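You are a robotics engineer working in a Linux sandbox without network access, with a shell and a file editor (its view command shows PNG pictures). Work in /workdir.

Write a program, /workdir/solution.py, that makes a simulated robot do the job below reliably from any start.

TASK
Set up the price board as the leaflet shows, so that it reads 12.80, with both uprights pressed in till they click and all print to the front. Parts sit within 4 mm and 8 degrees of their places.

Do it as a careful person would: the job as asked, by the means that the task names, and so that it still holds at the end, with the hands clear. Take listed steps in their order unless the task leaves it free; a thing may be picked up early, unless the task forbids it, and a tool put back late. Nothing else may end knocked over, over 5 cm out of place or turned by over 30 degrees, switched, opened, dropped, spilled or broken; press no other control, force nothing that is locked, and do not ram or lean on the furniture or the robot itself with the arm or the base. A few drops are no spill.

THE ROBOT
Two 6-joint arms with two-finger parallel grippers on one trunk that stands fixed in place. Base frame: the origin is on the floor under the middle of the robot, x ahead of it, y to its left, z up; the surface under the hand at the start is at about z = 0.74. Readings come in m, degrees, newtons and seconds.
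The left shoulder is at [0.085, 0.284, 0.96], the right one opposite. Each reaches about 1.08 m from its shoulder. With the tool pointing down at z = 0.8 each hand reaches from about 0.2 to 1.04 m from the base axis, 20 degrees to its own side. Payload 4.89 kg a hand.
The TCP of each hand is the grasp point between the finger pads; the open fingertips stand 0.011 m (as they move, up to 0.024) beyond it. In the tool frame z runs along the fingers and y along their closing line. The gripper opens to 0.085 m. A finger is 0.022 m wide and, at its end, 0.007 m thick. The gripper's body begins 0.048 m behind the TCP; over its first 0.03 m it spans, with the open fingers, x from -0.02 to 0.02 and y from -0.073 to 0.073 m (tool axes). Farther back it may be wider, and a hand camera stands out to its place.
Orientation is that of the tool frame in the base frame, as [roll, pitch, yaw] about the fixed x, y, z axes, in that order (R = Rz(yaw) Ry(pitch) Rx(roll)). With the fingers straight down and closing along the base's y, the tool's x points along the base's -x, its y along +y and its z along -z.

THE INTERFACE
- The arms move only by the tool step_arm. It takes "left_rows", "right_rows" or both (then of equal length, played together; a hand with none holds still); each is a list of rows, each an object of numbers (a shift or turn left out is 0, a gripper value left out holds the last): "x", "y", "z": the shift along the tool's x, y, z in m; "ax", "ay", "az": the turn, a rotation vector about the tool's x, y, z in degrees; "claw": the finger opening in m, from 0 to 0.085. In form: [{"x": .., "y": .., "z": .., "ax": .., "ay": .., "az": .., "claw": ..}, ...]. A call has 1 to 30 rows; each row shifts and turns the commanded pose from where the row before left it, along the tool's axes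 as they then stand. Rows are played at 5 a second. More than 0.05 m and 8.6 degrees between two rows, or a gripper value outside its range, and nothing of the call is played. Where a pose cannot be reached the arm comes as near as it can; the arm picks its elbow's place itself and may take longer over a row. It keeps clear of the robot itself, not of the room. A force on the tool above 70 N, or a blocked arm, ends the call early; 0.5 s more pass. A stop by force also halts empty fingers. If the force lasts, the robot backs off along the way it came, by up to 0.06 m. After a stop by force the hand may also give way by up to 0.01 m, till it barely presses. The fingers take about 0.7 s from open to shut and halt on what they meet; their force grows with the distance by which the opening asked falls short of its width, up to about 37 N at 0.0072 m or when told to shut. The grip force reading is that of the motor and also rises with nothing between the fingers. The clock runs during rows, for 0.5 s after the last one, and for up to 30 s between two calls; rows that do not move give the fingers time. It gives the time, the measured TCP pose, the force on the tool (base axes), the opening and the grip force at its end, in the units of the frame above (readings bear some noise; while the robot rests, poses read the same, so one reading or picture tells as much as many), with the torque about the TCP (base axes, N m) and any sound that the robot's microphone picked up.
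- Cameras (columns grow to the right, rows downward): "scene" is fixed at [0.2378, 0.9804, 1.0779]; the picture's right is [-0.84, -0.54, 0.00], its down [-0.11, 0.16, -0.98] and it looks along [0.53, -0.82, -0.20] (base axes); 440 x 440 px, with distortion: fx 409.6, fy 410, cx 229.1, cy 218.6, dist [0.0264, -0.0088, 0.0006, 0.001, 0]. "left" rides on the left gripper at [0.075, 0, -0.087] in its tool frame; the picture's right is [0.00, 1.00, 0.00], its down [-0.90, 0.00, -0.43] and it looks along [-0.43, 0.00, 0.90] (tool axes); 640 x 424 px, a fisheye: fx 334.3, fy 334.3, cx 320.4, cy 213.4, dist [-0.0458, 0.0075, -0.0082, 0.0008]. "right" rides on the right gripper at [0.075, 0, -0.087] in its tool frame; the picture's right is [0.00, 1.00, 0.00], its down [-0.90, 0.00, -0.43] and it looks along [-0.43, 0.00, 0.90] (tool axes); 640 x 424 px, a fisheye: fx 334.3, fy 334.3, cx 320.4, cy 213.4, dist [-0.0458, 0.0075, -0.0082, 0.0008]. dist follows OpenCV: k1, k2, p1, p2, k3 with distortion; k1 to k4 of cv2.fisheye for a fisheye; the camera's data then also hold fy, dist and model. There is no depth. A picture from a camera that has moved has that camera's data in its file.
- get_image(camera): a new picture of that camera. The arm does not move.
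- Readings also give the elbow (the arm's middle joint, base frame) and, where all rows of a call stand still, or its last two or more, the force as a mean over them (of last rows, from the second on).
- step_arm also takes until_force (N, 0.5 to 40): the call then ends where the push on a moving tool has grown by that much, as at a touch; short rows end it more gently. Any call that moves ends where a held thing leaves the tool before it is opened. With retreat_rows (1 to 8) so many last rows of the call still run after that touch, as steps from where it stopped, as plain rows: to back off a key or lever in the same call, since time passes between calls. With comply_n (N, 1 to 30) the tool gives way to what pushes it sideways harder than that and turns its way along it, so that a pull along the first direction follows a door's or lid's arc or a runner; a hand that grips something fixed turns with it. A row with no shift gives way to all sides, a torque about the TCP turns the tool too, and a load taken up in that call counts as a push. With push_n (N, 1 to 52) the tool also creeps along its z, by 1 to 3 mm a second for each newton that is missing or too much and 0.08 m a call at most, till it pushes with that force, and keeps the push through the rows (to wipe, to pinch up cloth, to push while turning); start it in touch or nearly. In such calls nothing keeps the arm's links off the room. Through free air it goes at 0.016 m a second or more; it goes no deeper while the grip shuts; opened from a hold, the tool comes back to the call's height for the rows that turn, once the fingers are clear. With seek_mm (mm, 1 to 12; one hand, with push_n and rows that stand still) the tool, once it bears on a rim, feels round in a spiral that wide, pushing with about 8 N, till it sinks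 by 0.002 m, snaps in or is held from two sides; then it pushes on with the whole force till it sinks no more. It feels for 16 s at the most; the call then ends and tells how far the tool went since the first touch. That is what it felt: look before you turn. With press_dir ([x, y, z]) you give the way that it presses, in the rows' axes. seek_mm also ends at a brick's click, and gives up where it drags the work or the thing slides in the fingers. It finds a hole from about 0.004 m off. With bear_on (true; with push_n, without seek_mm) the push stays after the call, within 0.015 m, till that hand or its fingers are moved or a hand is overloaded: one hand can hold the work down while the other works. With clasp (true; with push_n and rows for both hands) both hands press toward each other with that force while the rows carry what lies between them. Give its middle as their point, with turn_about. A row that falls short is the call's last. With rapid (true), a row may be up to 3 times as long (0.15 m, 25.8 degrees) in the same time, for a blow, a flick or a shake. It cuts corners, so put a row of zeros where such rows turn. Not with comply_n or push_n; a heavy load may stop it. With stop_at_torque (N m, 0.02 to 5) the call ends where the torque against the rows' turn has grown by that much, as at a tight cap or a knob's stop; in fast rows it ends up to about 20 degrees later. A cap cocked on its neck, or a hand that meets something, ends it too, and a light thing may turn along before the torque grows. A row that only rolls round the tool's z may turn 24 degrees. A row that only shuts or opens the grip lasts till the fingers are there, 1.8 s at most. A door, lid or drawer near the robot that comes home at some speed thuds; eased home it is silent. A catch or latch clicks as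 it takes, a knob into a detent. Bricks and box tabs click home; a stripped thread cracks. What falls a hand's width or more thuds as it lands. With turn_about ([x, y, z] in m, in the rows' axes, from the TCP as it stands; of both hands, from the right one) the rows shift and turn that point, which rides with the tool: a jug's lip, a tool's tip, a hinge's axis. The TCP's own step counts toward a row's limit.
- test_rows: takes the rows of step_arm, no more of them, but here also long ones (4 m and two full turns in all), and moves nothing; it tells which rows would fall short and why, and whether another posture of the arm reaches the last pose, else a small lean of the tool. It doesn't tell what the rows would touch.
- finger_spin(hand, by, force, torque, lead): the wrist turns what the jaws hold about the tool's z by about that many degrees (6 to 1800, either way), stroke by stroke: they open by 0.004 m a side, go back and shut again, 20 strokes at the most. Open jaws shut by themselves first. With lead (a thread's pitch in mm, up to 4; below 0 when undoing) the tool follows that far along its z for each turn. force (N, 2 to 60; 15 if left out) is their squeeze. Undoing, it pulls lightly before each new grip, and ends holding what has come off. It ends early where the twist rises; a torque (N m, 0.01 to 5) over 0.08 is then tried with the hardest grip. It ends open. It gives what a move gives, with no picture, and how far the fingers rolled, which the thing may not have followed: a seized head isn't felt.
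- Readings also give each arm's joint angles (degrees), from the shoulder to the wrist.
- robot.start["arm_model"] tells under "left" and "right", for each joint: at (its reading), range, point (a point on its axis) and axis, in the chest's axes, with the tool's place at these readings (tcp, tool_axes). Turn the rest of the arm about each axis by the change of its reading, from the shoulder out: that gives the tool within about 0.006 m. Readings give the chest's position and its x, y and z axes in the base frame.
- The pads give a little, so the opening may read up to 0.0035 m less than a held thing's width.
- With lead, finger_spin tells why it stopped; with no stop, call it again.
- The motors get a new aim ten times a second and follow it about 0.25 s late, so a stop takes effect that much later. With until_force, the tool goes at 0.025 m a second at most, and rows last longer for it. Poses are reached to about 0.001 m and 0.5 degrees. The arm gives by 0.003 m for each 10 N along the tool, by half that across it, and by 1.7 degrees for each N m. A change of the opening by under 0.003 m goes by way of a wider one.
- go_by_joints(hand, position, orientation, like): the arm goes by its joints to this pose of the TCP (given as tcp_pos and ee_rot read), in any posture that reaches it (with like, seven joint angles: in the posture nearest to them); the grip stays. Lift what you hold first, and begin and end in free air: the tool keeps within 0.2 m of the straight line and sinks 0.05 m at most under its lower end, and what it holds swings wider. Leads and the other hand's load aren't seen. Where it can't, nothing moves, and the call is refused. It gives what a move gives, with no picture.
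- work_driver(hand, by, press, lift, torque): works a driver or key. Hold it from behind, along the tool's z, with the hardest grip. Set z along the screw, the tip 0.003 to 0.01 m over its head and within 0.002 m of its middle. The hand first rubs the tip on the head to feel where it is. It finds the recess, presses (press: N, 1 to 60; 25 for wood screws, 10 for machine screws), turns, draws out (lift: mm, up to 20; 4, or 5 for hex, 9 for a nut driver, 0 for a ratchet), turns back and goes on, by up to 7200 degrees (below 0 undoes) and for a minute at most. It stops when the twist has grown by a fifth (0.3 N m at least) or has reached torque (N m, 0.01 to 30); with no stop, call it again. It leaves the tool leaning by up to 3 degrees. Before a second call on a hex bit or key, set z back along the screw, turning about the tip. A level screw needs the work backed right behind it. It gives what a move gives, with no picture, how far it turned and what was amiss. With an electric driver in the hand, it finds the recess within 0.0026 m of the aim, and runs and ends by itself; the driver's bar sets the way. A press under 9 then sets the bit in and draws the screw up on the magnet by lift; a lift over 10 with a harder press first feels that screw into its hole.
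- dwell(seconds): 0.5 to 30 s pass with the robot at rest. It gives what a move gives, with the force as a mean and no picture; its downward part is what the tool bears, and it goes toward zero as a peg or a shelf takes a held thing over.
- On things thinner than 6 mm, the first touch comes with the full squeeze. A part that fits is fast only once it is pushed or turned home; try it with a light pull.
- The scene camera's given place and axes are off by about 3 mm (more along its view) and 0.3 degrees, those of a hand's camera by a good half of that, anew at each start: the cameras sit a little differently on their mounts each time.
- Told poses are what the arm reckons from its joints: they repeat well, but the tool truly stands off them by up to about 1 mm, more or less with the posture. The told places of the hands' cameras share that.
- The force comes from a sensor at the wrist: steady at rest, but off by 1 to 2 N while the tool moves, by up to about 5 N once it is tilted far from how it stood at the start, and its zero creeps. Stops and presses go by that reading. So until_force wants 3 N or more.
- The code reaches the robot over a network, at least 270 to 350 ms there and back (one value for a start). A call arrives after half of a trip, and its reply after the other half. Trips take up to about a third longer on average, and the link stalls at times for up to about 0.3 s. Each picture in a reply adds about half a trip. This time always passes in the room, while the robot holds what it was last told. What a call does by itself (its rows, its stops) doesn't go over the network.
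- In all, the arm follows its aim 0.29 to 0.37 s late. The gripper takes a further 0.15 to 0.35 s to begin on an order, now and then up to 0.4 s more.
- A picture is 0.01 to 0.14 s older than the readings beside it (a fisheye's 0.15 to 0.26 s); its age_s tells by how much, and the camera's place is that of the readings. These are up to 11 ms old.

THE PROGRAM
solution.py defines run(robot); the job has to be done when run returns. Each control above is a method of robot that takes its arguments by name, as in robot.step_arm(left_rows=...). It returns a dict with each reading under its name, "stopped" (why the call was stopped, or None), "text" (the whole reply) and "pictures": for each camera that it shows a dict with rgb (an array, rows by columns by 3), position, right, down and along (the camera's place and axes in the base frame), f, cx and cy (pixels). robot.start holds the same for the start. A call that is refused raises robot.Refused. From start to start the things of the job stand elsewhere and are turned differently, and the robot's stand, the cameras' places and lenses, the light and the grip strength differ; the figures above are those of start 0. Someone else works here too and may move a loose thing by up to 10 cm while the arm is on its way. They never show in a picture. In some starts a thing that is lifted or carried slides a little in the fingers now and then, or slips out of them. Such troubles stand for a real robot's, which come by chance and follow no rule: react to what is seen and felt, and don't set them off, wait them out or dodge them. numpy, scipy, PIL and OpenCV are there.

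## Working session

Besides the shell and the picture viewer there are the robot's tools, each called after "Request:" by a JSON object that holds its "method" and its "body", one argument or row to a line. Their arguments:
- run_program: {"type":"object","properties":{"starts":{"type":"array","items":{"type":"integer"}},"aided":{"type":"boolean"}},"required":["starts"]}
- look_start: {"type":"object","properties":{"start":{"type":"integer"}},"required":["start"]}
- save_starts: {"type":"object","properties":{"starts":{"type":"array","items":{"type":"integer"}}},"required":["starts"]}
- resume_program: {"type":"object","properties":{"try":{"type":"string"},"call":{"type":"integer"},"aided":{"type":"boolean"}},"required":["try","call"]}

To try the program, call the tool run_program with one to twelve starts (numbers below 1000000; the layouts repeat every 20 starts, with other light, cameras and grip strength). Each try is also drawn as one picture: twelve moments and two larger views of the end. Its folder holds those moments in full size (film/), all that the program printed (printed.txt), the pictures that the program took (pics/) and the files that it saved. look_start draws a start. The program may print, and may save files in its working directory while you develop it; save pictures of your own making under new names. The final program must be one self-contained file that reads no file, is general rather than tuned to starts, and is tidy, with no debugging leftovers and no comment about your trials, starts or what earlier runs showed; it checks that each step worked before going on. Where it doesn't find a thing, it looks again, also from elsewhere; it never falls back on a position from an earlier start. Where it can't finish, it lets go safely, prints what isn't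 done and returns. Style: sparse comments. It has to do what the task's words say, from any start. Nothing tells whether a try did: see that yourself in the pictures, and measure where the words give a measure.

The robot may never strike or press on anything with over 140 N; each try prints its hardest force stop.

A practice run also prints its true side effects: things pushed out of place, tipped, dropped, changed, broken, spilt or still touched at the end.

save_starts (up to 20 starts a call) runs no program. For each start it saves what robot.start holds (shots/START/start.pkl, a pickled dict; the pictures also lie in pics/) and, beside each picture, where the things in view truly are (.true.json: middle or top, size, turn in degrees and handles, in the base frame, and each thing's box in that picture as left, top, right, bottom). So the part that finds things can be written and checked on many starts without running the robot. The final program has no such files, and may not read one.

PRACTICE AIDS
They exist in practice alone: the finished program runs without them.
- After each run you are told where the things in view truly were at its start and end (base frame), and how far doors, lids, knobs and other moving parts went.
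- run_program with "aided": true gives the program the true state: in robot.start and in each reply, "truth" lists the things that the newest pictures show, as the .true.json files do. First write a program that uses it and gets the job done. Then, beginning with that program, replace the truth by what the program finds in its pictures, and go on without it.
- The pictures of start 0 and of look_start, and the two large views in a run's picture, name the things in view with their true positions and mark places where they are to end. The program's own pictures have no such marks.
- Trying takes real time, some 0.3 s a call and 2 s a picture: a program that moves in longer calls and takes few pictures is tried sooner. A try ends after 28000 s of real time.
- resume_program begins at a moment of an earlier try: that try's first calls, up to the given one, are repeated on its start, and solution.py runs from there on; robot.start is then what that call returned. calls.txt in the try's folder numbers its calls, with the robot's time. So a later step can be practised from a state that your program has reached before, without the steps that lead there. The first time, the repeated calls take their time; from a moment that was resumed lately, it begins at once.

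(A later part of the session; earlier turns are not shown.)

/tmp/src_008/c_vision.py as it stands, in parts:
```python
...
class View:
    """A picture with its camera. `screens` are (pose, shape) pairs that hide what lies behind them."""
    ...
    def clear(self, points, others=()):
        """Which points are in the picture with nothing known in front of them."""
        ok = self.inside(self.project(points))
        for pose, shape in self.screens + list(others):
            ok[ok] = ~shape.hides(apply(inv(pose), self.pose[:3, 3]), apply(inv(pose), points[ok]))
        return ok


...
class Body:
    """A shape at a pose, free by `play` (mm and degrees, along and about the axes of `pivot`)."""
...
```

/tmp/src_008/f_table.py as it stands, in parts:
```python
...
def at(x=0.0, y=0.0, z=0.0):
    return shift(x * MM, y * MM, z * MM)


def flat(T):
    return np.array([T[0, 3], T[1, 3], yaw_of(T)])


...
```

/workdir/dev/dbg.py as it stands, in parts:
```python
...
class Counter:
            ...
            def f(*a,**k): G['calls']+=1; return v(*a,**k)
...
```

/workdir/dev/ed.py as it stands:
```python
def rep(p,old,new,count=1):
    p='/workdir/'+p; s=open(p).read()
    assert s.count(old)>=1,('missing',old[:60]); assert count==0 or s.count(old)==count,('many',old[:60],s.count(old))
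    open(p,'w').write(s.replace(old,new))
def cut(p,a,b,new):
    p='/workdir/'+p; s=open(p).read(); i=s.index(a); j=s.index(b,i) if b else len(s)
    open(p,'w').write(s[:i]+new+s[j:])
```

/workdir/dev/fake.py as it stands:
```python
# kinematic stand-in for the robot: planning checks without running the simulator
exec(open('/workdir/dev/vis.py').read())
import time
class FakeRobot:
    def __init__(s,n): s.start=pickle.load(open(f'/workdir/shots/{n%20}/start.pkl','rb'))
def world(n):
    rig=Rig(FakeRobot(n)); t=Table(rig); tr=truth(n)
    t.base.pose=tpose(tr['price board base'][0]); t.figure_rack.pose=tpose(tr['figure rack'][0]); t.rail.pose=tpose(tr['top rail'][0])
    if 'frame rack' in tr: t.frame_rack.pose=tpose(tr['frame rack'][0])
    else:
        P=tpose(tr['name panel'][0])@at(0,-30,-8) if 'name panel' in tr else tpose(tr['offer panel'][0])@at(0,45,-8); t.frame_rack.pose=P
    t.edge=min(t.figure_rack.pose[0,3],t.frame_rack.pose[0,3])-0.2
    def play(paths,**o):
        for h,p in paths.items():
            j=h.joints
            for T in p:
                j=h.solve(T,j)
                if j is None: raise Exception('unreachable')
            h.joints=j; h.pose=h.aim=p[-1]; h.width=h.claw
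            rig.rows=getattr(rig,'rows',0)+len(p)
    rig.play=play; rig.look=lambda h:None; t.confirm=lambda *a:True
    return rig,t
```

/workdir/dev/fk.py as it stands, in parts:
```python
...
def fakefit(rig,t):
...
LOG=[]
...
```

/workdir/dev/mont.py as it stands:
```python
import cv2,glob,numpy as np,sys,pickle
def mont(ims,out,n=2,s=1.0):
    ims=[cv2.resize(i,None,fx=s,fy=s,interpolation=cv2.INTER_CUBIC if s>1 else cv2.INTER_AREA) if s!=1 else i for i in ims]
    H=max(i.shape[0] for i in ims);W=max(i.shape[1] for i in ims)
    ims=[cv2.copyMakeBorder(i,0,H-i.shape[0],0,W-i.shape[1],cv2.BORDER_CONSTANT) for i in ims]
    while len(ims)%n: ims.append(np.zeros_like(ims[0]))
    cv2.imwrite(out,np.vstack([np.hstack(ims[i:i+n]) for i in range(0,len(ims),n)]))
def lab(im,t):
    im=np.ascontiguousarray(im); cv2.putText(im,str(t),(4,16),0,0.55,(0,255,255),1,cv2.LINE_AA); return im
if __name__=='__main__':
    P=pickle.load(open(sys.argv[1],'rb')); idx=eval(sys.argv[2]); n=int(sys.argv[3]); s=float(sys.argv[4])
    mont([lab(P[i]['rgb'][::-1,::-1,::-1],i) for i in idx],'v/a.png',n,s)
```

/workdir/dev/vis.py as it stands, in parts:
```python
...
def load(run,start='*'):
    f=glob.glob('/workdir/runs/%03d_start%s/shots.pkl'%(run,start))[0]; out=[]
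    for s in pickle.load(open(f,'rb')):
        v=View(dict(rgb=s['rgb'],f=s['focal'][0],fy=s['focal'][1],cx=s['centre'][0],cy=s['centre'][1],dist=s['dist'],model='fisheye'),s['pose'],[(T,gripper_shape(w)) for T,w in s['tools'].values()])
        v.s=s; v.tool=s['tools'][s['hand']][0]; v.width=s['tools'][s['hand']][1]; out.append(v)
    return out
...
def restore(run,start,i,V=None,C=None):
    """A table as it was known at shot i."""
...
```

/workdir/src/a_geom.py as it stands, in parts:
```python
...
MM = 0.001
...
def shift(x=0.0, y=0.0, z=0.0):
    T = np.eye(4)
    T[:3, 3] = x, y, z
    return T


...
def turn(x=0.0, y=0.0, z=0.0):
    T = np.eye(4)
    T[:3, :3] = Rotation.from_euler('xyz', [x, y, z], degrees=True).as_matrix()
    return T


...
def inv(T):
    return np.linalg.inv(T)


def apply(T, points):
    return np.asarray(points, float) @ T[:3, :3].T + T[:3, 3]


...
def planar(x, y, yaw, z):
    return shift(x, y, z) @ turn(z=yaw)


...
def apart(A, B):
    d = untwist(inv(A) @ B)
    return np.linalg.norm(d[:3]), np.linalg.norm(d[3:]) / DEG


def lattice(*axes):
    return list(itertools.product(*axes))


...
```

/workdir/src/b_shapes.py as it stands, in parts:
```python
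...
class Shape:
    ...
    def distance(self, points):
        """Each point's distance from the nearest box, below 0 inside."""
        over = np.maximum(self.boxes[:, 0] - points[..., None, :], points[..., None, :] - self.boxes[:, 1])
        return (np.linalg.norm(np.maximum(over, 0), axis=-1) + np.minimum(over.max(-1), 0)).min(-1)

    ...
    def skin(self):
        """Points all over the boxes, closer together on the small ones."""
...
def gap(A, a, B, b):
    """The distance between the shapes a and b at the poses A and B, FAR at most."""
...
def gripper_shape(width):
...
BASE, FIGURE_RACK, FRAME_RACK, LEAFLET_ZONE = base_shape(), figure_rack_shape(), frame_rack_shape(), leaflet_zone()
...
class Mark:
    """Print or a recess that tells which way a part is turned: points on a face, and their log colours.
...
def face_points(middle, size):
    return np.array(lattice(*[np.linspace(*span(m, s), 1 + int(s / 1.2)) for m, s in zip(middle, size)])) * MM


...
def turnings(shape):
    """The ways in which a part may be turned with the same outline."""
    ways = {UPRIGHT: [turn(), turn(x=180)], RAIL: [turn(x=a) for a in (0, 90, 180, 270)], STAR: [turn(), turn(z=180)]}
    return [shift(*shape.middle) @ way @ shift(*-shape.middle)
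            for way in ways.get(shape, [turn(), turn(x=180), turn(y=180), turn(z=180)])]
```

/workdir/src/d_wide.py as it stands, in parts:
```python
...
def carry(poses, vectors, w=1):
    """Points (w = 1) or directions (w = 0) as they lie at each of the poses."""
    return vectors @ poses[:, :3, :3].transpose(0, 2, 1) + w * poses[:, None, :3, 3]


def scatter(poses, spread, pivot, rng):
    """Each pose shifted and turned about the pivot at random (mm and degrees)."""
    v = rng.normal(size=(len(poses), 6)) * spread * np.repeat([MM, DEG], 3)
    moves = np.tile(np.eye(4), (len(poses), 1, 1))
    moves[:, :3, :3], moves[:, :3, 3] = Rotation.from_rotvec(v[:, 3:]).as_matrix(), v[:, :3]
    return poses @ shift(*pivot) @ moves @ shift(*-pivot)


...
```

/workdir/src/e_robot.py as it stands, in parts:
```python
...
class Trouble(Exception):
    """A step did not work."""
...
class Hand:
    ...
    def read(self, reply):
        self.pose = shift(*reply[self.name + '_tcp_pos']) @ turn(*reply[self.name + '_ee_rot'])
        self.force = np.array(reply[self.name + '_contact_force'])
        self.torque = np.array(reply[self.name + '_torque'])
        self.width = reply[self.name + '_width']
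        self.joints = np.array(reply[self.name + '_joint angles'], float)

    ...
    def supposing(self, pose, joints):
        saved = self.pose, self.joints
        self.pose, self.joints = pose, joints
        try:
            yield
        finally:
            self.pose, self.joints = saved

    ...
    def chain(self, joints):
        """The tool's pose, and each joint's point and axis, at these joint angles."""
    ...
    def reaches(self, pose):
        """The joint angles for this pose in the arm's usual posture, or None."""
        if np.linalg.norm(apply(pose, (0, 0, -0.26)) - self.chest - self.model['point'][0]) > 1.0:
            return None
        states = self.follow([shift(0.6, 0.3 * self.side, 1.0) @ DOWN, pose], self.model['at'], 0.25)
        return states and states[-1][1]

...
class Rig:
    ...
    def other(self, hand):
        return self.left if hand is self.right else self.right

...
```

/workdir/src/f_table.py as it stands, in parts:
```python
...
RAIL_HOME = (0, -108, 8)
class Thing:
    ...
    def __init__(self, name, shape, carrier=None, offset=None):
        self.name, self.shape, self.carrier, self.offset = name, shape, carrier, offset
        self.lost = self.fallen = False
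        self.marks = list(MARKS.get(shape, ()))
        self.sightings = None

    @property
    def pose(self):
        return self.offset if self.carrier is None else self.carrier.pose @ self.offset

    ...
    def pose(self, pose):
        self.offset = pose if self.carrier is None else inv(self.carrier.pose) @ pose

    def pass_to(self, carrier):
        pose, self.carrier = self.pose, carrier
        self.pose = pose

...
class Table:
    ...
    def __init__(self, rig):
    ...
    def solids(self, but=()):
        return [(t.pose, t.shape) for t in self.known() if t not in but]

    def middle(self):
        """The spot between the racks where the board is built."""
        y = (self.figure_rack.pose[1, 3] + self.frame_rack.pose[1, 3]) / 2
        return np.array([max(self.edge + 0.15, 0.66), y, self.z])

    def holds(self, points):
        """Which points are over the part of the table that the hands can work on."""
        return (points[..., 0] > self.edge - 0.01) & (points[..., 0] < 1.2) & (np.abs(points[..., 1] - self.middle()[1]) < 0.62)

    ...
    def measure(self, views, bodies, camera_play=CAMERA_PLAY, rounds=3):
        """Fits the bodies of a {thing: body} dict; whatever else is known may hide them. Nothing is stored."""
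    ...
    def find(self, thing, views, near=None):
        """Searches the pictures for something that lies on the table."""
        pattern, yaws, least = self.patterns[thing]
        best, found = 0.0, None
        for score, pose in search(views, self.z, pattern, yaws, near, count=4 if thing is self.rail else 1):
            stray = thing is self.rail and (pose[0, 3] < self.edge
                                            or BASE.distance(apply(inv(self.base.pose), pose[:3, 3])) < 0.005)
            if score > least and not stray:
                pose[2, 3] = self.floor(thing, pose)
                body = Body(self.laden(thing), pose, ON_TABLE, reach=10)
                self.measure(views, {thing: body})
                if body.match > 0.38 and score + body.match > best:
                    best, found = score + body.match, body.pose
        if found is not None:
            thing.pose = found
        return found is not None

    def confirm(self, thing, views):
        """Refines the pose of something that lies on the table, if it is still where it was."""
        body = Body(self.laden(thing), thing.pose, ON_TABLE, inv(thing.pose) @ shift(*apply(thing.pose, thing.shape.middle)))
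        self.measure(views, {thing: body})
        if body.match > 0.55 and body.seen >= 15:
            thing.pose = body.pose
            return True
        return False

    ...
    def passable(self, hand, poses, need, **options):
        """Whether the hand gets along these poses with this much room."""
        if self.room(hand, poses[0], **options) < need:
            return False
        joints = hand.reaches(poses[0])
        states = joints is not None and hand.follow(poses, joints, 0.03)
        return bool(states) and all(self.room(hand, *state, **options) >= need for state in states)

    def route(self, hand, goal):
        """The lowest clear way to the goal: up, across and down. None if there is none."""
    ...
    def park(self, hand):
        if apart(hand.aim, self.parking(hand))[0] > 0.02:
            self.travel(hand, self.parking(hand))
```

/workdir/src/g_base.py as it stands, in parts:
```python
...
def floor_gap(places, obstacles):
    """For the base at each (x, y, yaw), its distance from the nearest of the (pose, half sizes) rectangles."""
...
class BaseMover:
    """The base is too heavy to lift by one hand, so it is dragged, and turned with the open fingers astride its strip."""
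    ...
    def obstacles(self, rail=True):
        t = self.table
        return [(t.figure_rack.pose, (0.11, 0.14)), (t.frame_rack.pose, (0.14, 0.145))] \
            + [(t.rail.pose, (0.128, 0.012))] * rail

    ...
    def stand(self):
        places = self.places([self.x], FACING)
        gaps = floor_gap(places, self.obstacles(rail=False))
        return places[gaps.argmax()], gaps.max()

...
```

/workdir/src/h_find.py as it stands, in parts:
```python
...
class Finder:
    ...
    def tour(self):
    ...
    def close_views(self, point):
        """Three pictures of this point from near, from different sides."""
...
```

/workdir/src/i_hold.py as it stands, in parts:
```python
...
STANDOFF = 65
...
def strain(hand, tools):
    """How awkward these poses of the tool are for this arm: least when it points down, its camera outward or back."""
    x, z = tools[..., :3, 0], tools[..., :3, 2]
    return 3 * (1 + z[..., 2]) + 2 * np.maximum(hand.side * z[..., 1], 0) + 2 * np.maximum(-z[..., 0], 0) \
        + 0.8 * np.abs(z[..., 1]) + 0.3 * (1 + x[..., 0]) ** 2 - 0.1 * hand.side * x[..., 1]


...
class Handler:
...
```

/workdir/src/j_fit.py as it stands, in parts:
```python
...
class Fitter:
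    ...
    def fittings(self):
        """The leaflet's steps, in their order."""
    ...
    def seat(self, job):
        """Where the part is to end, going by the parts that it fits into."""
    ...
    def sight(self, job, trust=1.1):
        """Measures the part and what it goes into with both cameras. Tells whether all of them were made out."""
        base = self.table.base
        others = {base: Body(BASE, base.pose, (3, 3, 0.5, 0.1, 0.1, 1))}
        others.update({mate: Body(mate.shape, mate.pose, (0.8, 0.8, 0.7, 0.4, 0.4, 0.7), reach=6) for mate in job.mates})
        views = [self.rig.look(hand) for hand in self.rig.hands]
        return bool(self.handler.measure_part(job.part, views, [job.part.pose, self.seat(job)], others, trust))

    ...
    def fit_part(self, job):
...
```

```bash
cd /workdir && cat > dev/t.py <<'E'
exec(open('/workdir/dev/vis.py').read())
V=load(16,3); C=pickle.load(open('/workdir/runs/016_start3/cases.pkl','rb'))
A=V[163].s['things'][0][1]
for play,reach in [((3,3,.5,.1,.1,1),8),((1,1,.3,.1,.1,.4),8),((1,1,.3,.1,.1,.4),4),((0.6,0.6,.3,.1,.1,.2),4)]:
    out=[]
    for i in range(163,203,2):
        rig,t,_=restore(16,3,i,V,C); p=t.uprights[1]; t.base.pose=A
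        b={t.base:Body(BASE,A,play,reach=reach),p:Body(p.shape,p.pose,(3,1,3,.7,3,.7),inv(p.offset),reach=6)}
        t.measure(V[i:i+2],b); out.append('%.1f(%.2f)'%((b[t.base].pose[1,3]-A[1,3])/MM,b[t.base].match))
    print(play,reach,*out)
E
python3 dev/t.py
```

```text
(3, 3, 0.5, 0.1, 0.1, 1) 8 -0.5(0.78) -5.0(0.77) -0.8(0.77) -0.8(0.76) -4.9(0.76) -0.7(0.75) -0.6(0.74) -1.0(0.74) -1.2(0.77) -1.1(0.77) -1.4(0.74) -0.5(0.74) -0.6(0.75) -5.3(0.73) -0.3(0.74) -0.2(0.74) -0.4(0.71) -1.2(0.79) -1.2(0.79) -1.2(0.78)
(1, 1, 0.3, 0.1, 0.1, 0.4) 8 -0.2(0.78) -2.1(0.74) -0.4(0.78) -0.4(0.77) -1.9(0.76) -0.3(0.75) -0.2(0.74) -0.4(0.74) -0.6(0.77) -0.6(0.77) -0.7(0.74) -0.3(0.73) -0.3(0.75) -2.0(0.71) -0.1(0.75) -0.1(0.74) -0.2(0.72) -0.7(0.78) -0.6(0.79) -0.6(0.78)
(1, 1, 0.3, 0.1, 0.1, 0.4) 4 -0.2(0.78) -0.3(0.74) -0.4(0.78) -0.4(0.77) -1.9(0.76) -0.3(0.75) -0.2(0.74) -0.4(0.74) -0.6(0.77) -0.6(0.77) -0.7(0.74) -0.3(0.74) -0.3(0.75) -0.4(0.72) -0.1(0.75) -0.1(0.74) -0.2(0.72) -0.7(0.78) -0.6(0.79) -0.6(0.78)
(0.6, 0.6, 0.3, 0.1, 0.1, 0.2) 4 -0.1(0.78) -0.1(0.74) -0.2(0.78) -0.2(0.77) -0.8(0.75) -0.1(0.75) -0.1(0.74) -0.2(0.73) -0.3(0.77) -0.3(0.76) -0.4(0.73) -0.1(0.75) -0.1(0.76) -0.2(0.73) -0.1(0.75) -0.0(0.74) -0.1(0.72) -0.3(0.78) -0.3(0.79) -0.3(0.78)
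```

```bash
cd /workdir && cat > dev/t.py <<'E'
exec(open('/workdir/dev/ed.py').read())
rep('src/f_table.py','''        self.sightings = None

    @property''','''        self.sightings = None
        self.surveyed = None

    @property''')
rep('src/f_table.py','            thing.pose = found\n','            thing.pose = thing.surveyed = found\n')
rep('src/f_table.py','            thing.pose = body.pose\n            return True','            thing.pose = thing.surveyed = body.pose\n            return True')
rep('src/j_fit.py','others = {base: Body(BASE, base.pose, (3, 3, 0.5, 0.1, 0.1, 1))}','others = {base: Body(BASE, base.surveyed, (0.8, 0.8, 0.3, 0.1, 0.1, 0.3), reach=4)}')
E
python3 dev/t.py; cat > dev/mc.py <<'E'
# planning check: a part lies somewhere after a fall; perception is taken as perfect
import sys; ARGS=sys.argv[1:]; sys.argv=sys.argv[:1]; __name__='x'
exec(open('/workdir/dev/fk.py').read())
import traceback
PIC=dict(rgb=np.zeros((424,640,3),np.uint8),f=334.3,cx=320,cy=213,dist=[-0.0458,0.0075,-0.0082,0.0008],model='fisheye')
def likeness(mark,view,pose):
    to_eye = apply(inv(pose), view.pose[:3, 3]) - mark.points.mean(0)
    if mark.normal @ to_eye < 0.4 * np.linalg.norm(to_eye) or view.clear(apply(pose, mark.points[::5])).mean() < 0.5: return None
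    return 0.9 if apart(pose,view.true)[1]<5 else 0.1
def rest(t,part,rng,where):
    sh=part.shape; solids=[s for s in t.solids(but=[part]) if np.linalg.norm(s[0][:2,3]-where[:2])<0.4]
    pts=sh.skin[np.linspace(0,len(sh.skin)-1,150).astype(int)]
    def pen(P):
        w=carry(P,pts); least=w[...,2].min(1)-t.z
        for T,s in solids: least=np.minimum(least,s.distance(apply(inv(T),w)).min(1))
        return least
    def depth(P): return min([gap(P,sh,*s) for s in solids]+[1])
    sides=[T for T in Rotation.create_group('O').as_matrix() if np.abs(T[2])@sh.size<0.03]
    for _ in range(50):
        P=shift(where[0]+rng.normal()*.04,where[1]+rng.normal()*.04,t.z+0.3)@turn(z=rng.uniform(0,360)); P[:3,:3]=P[:3,:3]@sides[rng.integers(len(sides))]; P=P@shift(*-sh.middle)
        Ps=np.array([shift(z=-d)@P for d in np.arange(0,0.31,0.002)]); k=np.argmax(pen(Ps)<0.001); P=Ps[max(k-1,0)]
        for lap in range(25):
            Q=scatter(np.tile(P,(80,1,1)),np.array((1.5,1.5,1.5,2,2,2))*(1 if lap<18 else .3),sh.middle,rng); Q[0]=P
            c=carry(Q,sh.middle[None])[:,0,2]+1e3*np.maximum(-pen(Q),0); P=Q[c.argmin()]
        if apply(P,sh.middle)[2]<t.z+0.065 and depth(P)>-0.0008 and t.holds(apply(P,sh.middle)-(0.03,0,0)): return P
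def setup(seed):
    rng=np.random.default_rng(seed); n=int(rng.integers(20)); rig,t=world(n); m=BaseMover(t); f=fakefit(rig,t); LOG.clear()
    t.base.pose=planar(*m.stand()[0],0.74)
    if floor_gap(flat(t.base.pose),m.obstacles())<0.02 or n==17: t.rail.pose=t.frame_rack.pose@at(*RAIL_HOME)
    jobs=f.fittings(); i=int(rng.integers(len(jobs))) if len(ARGS)<2 else int(rng.choice(eval(ARGS[1]))); job=jobs[i]; part=job.part
    for j in jobs[:i]: j.part.pass_to(t.base); j.part.pose=f.seat(j)
    if not part.marks:
        w,th,h=part.shape.size/MM; low=30 if part is t.star else 16*(i<5); pts=face_points((0,-th/2,(low+h)/2),(w-6,0,h-low-6)); part.marks=[Mark(pts[part.shape.distance(pts)<MM],np.array([0,-1,0]))]
    a,b=part.pose[:3,3],f.seat(job)[:3,3]; P=rest(t,part,rng,a+(b-a)*rng.uniform(0,1))
    ways=turnings(part.shape); S=dict(way=ways[rng.integers(len(ways))])
    def look(h):
        v=View(PIC,h.pose@h.mount,[(x.pose,gripper_shape(x.width)) for x in rig.hands]); v.true=part.pose@S['way']; return v
    rig.look=look
    def seek(p,likely=()):
        t.doubts=[(P,p.shape)]; f.finder.tour(); p.pose=P; vs=f.finder.close_views(apply(P,p.shape.middle)); LOG.append('views %d'%len(vs))
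        if len(vs)<2: raise Exception('no close views')
        for v in vs: v.screens+=t.solids()
        p.lost,p.fallen,t.doubts=False,True,[]; p.sightings=[(v,P) for v in vs]
    f.finder.seek=seek
    def held(p):
        LOG.append('meet')
        if p.sightings is not None: p.sightings+=[(look(h),p.pose) for h in rig.hands]
    f.handler.sight_held=held
    def rem(p): f.finder.tour(); p.pass_to(None); p.lost=True
    f.finder.remember=rem
    return n,rig,t,f,job,P
def _ti(self,*a):
    Exception.__init__(self,*a); LOG.append('T:'+a[0][:40])
    if sum(l.startswith('T:') for l in LOG)>3: raise Exception('gave up')
Trouble.__init__=_ti
if ARGS:
  for seed in eval(ARGS[0]):
    n,rig,t,f,job,P=setup(seed); t0=time.time()
    if P is None: continue
    try: f.fit_part(job); r='ok'
    except Exception as e: r='FAIL '+repr(e)[:50]
    L=[l.split(' c')[0].split(':')[-1] if not l.startswith('T:') else l for l in LOG if 'watch' not in l[:8]]
    print(seed,'L%d'%n,job.part.name,(apply(P,job.part.shape.middle)/MM).round(),P[2,:3].round(1),r,'%.0fs'%(time.time()-t0),' '.join(dict.fromkeys(L)) if r!='ok' else ' '.join(L),flush=True)
E
export OMP_NUM_THREADS=1 OPENBLAS_NUM_THREADS=1; (timeout 550 python3 dev/mc.py "range(0,40,2)" > /tmp/mc0.txt 2>&1 &) ; timeout 550 python3 dev/mc.py "range(1,40,2)" > /tmp/mc1.txt 2>&1; cat /tmp/mc0.txt /tmp/mc1.txt | cut -c1-200
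```

```text
0 L17 name panel [ 762. -194.  768.] [-0.  1.  0.] FAIL Exception('gave up') 58s views 3 r meet T:the hands cannot meet with the name pane
2 L16 figure tile [570. 211. 745.] [-0.   1.  -0.1] ok 6s views 3 l meet meet r
4 L14 star [778. 254. 742.] [ 0. -1.  0.] FAIL Exception('gave up') 12s views 3 T:the star lies where it cannot be gripped
6 L8 upright [874. -90. 771.] [1.  0.1 0.2] ok 14s views 3 r meet l
8 L14 figure tile [552. 140. 742.] [ 0.  1. -0.] ok 4s views 3 l meet r
10 L15 star [817. 200. 766.] [-0.1  1.  -0. ] ok 3s views 3 l meet meet r
12 L12 figure tile [622.  13. 776.] [ 0. -1.  0.] FAIL Exception('no close views') 1s views 0
14 L3 top rail [ 673. -305.  757.] [ 0.  -0.1  1. ] FAIL Exception('gave up') 40s views 3 r T:the hands cannot meet with the top rail
16 L10 upright [836. -49. 751.] [-0.  1. -0.] ok 19s views 3 r meet meet meet l
18 L17 figure tile [742. 132. 756.] [-0. -1. -0.] ok 8s views 3 l meet r
20 L17 figure tile [753. 238. 748.] [ 0.1  1.  -0. ] ok 3s views 3 l meet r
22 L15 figure tile [627. 124. 742.] [0. 1. 0.] ok 3s views 3 l meet r
24 L7 figure tile [767. 189. 765.] [-0.   1.   0.1] ok 3s views 3 l meet r
26 L17 upright [ 918. -116.  750.] [1. 0. 0.] ok 2s views 3 r
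28 L13 top rail [ 587. -188.  765.] [0. 1. 0.] FAIL Exception('gave up') 30s views 3 r T:the hands cannot meet with the top rail
30 L2 figure tile [727. 230. 747.] [-0.1  1.  -0.1] ok 13s views 3 l meet r meet l
32 L17 figure tile [741. 210. 752.] [-0.  -1.   0.1] ok 3s views 3 l meet meet r
34 L1 unit tile [ 703. -126.  756.] [-0.  1. -0.] ok 8s views 3 r meet meet l
36 L7 figure tile [700. 178. 748.] [-0. -1.  0.] ok 5s views 3 l meet r
38 L4 upright [ 825. -172.  757.] [-1.   0.1  0. ] ok 19s views 3 r meet l
1 L9 upright [649. -87. 763.] [ 1.  -0.   0.1] ok 19s views 3 r meet l
3 L16 unit tile [747. 184. 755.] [-0.  -0.9 -0.4] FAIL Exception('gave up') 38s views 3 l meet r T:the hands cannot meet with the unit tile
7 L18 upright [697.   8. 789.] [ 0. -1. -0.] ok 2s views 3 l
9 L8 top rail [649. -99. 757.] [ 0.1 -0.  -1. ] FAIL Exception('gave up') 51s views 3 r T:the hands cannot meet with the top rail
11 L2 figure tile [779. 212. 758.] [-0.4 -0.9  0.2] ok 16s views 3 l meet meet r meet l
13 L17 top rail [741. -54. 765.] [ 0.  0. -1.] FAIL Exception('gave up') 36s views 2 r T:the hands cannot meet with the top rail
15 L18 name panel [ 740. -163.  752.] [-0.   1.   0.2] ok 10s views 3 r meet l
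17 L14 top rail [ 548. -220.  759.] [-0. -1. -0.] ok 2s views 3 r
19 L11 figure tile [633.  72. 779.] [-0.   1.   0.1] ok 3s views 3 l meet meet r
21 L6 offer panel [ 838. -125.  746.] [ 0.  1. -0.] FAIL Exception('gave up') 13s views 3 T:no clear way for the right hand
23 L0 name panel [764. -11. 751.] [-0.  -1.  -0.1] ok 10s views 3 l meet meet r
25 L10 figure tile [683. 362. 748.] [-0.  1.  0.] ok 8s views 3 l meet meet r
27 L0 name panel [ 603. -195.  772.] [-0. -1. -0.] FAIL Exception('gave up') 53s views 3 r T:the hands cannot meet with the name pane
29 L18 unit tile [680. -53. 756.] [-0. -1.  0.] ok 3s views 3 l meet r
31 L10 top rail [ 706. -262.  759.] [-0. -1. -0.] FAIL Exception('gave up') 56s views 3 r T:the hands cannot meet with the top rail
33 L17 figure tile [737. 203. 750.] [-0.1 -1.   0.2] ok 3s views 3 l meet meet r
35 L2 figure tile [689. 260. 767.] [ 0.   1.  -0.1] FAIL Exception('gave up') 30s views 3 l T:the hands cannot meet with the figure ti
37 L3 name panel [923. -54. 742.] [-0. -1. -0.] FAIL Exception('no close views') 6s views 1
39 L19 upright [ 779. -198.  754.] [0. 1. 0.] FAIL Exception('gave up') 5s views 3 T:no clear way for the left hand
```

```bash
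cd /workdir && cat > dev/t.py <<'E'
import sys; sys.argv=sys.argv[:1]
exec(open('/workdir/dev/mc.py').read())
import collections
def meet(self, part, visits):
    table, rig, giver = self.table, self.rig, part.carrier
    taker, held = rig.other(giver), inv(part.offset)
    turns = np.tile(np.eye(4), (4000, 1, 1))
    turns[:, :3, :3] = Rotation.from_quat(np.random.default_rng(0).normal(size=(4000, 4))).as_matrix()
    options = []
    for index, (cost, pose, _) in enumerate(visits):
        costs = cost + strain(giver, turns @ held) + strain(taker, turns @ pose)
        options += [(costs[k] + 8 * z + abs(y), index, shift(*table.middle() + (x, y, z)) @ turns[k] @ shift(*-part.shape.middle))
                    for k in np.argsort(costs)[:5] for x, y, z in lattice((0.1, 0.18), (0,), (0.15, 0.24, 0.33))]
    table.park(taker); C=collections.Counter()
    for _, index, place in sorted(options, key=lambda option: option[0])[:400]:
        _, pose, opening = visits[index]
        joints = giver.reaches(place @ held)
        if joints is None: C['giver reach']+=1; continue
        if not table.passable(giver, [place @ held, place @ held @ at(z=-STANDOFF)], 0.03): C['giver room']+=1; continue
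        with giver.supposing(place @ held, joints):
            path = [place @ pose @ at(z=-back) for back in (0, STANDOFF)]
            taker.claw = opening
            if taker.reaches(path[0]) is None: C['taker reach']+=1; continue
            if not table.passable(taker, path, 0.002, width=opening, but=[part],arms=False): C['taker room']+=1; continue
            if not table.passable(taker, path, 0.002, width=opening, but=[part]): C['taker arms']+=1; continue
            if not table.route(taker, path[1]): C['taker route']+=1; continue
        if not table.route(giver, place @ held): C['giver route']+=1; continue
        return old(self,part,visits)
    print(part.name,len(visits),dict(C),'held',held[:3,2].round(1),held[:3,1].round(1),(held[:3,3]/MM).round(),'v',visits[0][1][:3,2].round(1) if visits else '',(visits[0][1][:3,3]/MM).round() if visits else ''); raise Exception()
old=Handler.meet; Handler.meet=meet
for seed in (0,14,28,3,9,13,27,31,35):
    n,rig,t,f,job,P=setup(seed)
    try: f.fit_part(job)
    except Exception as e: pass
E
export OMP_NUM_THREADS=1 OPENBLAS_NUM_THREADS=1; time python3 dev/t.py
```

```text
name panel 16 {'giver room': 207, 'giver reach': 124, 'taker reach': 69} held [-0. -1. -0.] [-0. -0. -1.] [-12.   6.  37.] v [ 0.  0. -1.] [45.  0. 67.]
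top rail 16 {'giver reach': 388, 'giver room': 10, 'taker reach': 2} held [-0. -0.  1.] [-0. -1.  0.] [-0. -0. -6.] v [ 0.  0. -1.] [-45.   0.  15.]
top rail 16 {'giver room': 70, 'giver reach': 300, 'taker reach': 30} held [-0. -0.  1.] [-0. -1.  0.] [80. -0.  7.] v [ 0.  0. -1.] [-0.  0. 15.]
unit tile 16 {'taker reach': 51, 'giver reach': 325, 'giver room': 24} held [0. 0. 1.] [0. 1. 0.] [0. 0. 7.] v [ 0.  0. -1.] [ 0.  0. 66.]
top rail 16 {'giver room': 205, 'giver reach': 118, 'taker reach': 77} held [-0. -1. -0.] [-0. -0. -1.] [ 0. 12. 11.] v [-0.3  0.  -1. ] [48.  0. 24.]
top rail 16 {'giver room': 248, 'giver reach': 70, 'taker reach': 82} held [ 0.3 -1.  -0. ] [-0. -0. -1.] [-48.  14.  11.] v [ 0.  0. -1.] [-0.  0. 15.]
name panel 16 {'giver room': 233, 'giver reach': 85, 'taker reach': 80, 'taker room': 2} held [ 0.  1. -0.] [ 0.  0. -1.] [ -0. -14.  37.] v [ 0.  0. -1.] [45.  0. 67.]
top rail 16 {'giver room': 232, 'giver reach': 90, 'taker reach': 77, 'taker room': 1} held [ 0.  1. -0.] [ 0.  0. -1.] [ -0. -12.  11.] v [-0.3  0.  -1. ] [48.  0. 24.]
figure tile 5 {'giver reach': 126, 'taker arms': 18, 'taker reach': 4, 'giver room': 1, 'taker room': 1} held [ 0.  1. -0.] [ 0.  0. -1.] [-0. -8. 33.] v [-0.7  0.  -0.7] [33.  0. 55.]
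real	2m49.144s
user	2m48.079s
sys	0m0.968s
```

```bash
cd /workdir && cat > dev/t.py <<'E'
exec(open('/workdir/dev/fake.py').read())
np.set_printoptions(precision=4)
for n in (0,5):
  rig,t=world(n)
  for h in rig.hands[:2-n//5]:
    m=h.model; print(h.name,h.chest)
    for a,r,p,x in zip(m['at'],m['range'],m['point'],m['axis']): print(a,r,p,x)
    print(m['tcp'],m['tool_axes'].round(3).tolist())
    T,p,a=h.chain(np.array([0,0,0,90,90,90,0.])); print(T[:3].round(4),p.round(4),a.round(3))
E
python3 dev/t.py
```

```text
left [ 0.0001 -0.0001  0.9601]
-10.35 [-170.  170.] [0.06 0.42 0.  ] [ 0.  0. -1.]
15.7 [-95. 112.] [0.0848 0.2842 0.    ] [-0.1797  0.9837  0.    ]
0.0 [0. 0.] [0.0848 0.2842 0.    ] [0. 0. 0.]
90.46 [  2. 164.] [0.1744 0.4338 0.4092] [-0.1797  0.9837  0.    ]
106.22 [-66. 273.] [0.5448 0.5014 0.3001] [ 0.1797 -0.9837  0.    ]
89.96 [-170.  170.] [0.5676 0.3765 0.3001] [0.9837 0.1797 0.0011]
-10.35 [-175.  175.] [0.6661 0.3944 0.2002] [-0.0012  0.0004  1.    ]
[0.6662 0.3944 0.0581] [[-1.0, 0.0, -0.001], [0.0, 1.0, -0.0], [0.001, -0.0, -1.0]]
[[-1.     -0.      0.0001  0.552 ]
 [-0.      1.      0.0001  0.286 ]
 [-0.0001  0.0001 -1.      1.1431]] [[0.0601 0.4199 0.9601]
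 [0.0601 0.2819 0.9601]
 [0.0601 0.2819 0.9601]
 [0.0601 0.4129 1.3852]
 [0.4521 0.4129 1.3852]
 [0.4521 0.2859 1.3852]
 [0.5521 0.2859 1.2852]] [[ 0.  0. -1.]
 [-0.  1.  0.]
 [ 0.  0.  0.]
 [-0.  1.  0.]
 [ 0. -1. -0.]
 [ 1.  0.  0.]
 [-0. -0.  1.]]
right [ 0.0001 -0.0001  0.9601]
11.59 [-170.  170.] [ 0.06 -0.42  0.  ] [0. 0. 1.]
9.16 [-95. 112.] [ 0.0323 -0.2848  0.    ] [-0.2009  0.9796  0.    ]
0.0 [0. 0.] [ 0.0323 -0.2848  0.    ] [0. 0. 0.]
97.31 [  2. 164.] [ 0.1249 -0.3996  0.4196] [-0.2009  0.9796  0.    ]
106.53 [-66. 273.] [ 0.4931 -0.324   0.3085] [ 0.2009 -0.9796  0.    ]
89.97 [-170.  170.] [ 0.4676 -0.1996  0.3085] [-0.9796 -0.2009 -0.0011]
11.61 [-175.  175.] [ 0.5657 -0.1795  0.2086] [ 0.001   0.0007 -1.    ]
[ 0.5658 -0.1794  0.0666] [[-1.0, 0.0, -0.001], [0.0, 1.0, 0.001], [0.001, 0.001, -1.0]]
[[-1.      0.0001  0.0001  0.5521]
 [ 0.0001  1.     -0.     -0.2862]
 [-0.0001 -0.     -1.      1.1431]] [[ 0.0601 -0.4201  0.9601]
 [ 0.0601 -0.2821  0.9601]
 [ 0.0601 -0.2821  0.9601]
 [ 0.0601 -0.4132  1.3851]
 [ 0.4521 -0.4131  1.3851]
 [ 0.4521 -0.2861  1.3851]
 [ 0.5521 -0.2862  1.2851]] [[ 0.  0.  1.]
 [ 0.  1.  0.]
 [ 0.  0.  0.]
 [ 0.  1. -0.]
 [-0. -1.  0.]
 [-1.  0. -0.]
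 [ 0. -0. -1.]]
left [ 0.   -0.    0.96]
-14.93 [-170.  170.] [0.06 0.42 0.  ] [ 0.  0. -1.]
4.87 [-95. 112.] [0.0956 0.2867 0.    ] [-0.2577  0.9662  0.    ]
0.0 [0. 0.] [0.0956 0.2867 0.    ] [0. 0. 0.]
99.77 [  2. 164.] [0.0967 0.4225 0.4235] [-0.2577  0.9662  0.    ]
104.57 [-66. 273.] [0.4632 0.5203 0.3244] [ 0.2577 -0.9662  0.    ]
90.02 [-170.  170.] [0.4959 0.3976 0.3244] [ 0.9662  0.2577 -0.0012]
-14.91 [-175.  175.] [0.5924 0.4233 0.2242] [0.0012 0.     1.    ]
[0.5922 0.4233 0.0822] [[-1.0, -0.0, 0.001], [-0.0, 1.0, 0.0], [-0.001, 0.0, -1.0]]
[[-1.     -0.0001  0.0001  0.552 ]
 [-0.0001  1.     -0.      0.286 ]
 [-0.0001 -0.     -1.      1.1429]] [[0.06   0.42   0.96  ]
 [0.0601 0.282  0.96  ]
 [0.0601 0.282  0.96  ]
 [0.06   0.413  1.385 ]
 [0.4521 0.413  1.385 ]
 [0.4521 0.286  1.385 ]
 [0.552  0.286  1.2849]] [[ 0.  0. -1.]
 [-0.  1.  0.]
 [ 0.  0.  0.]
 [-0.  1. -0.]
 [ 0. -1.  0.]
 [ 1.  0.  0.]
 [-0.  0.  1.]]
```

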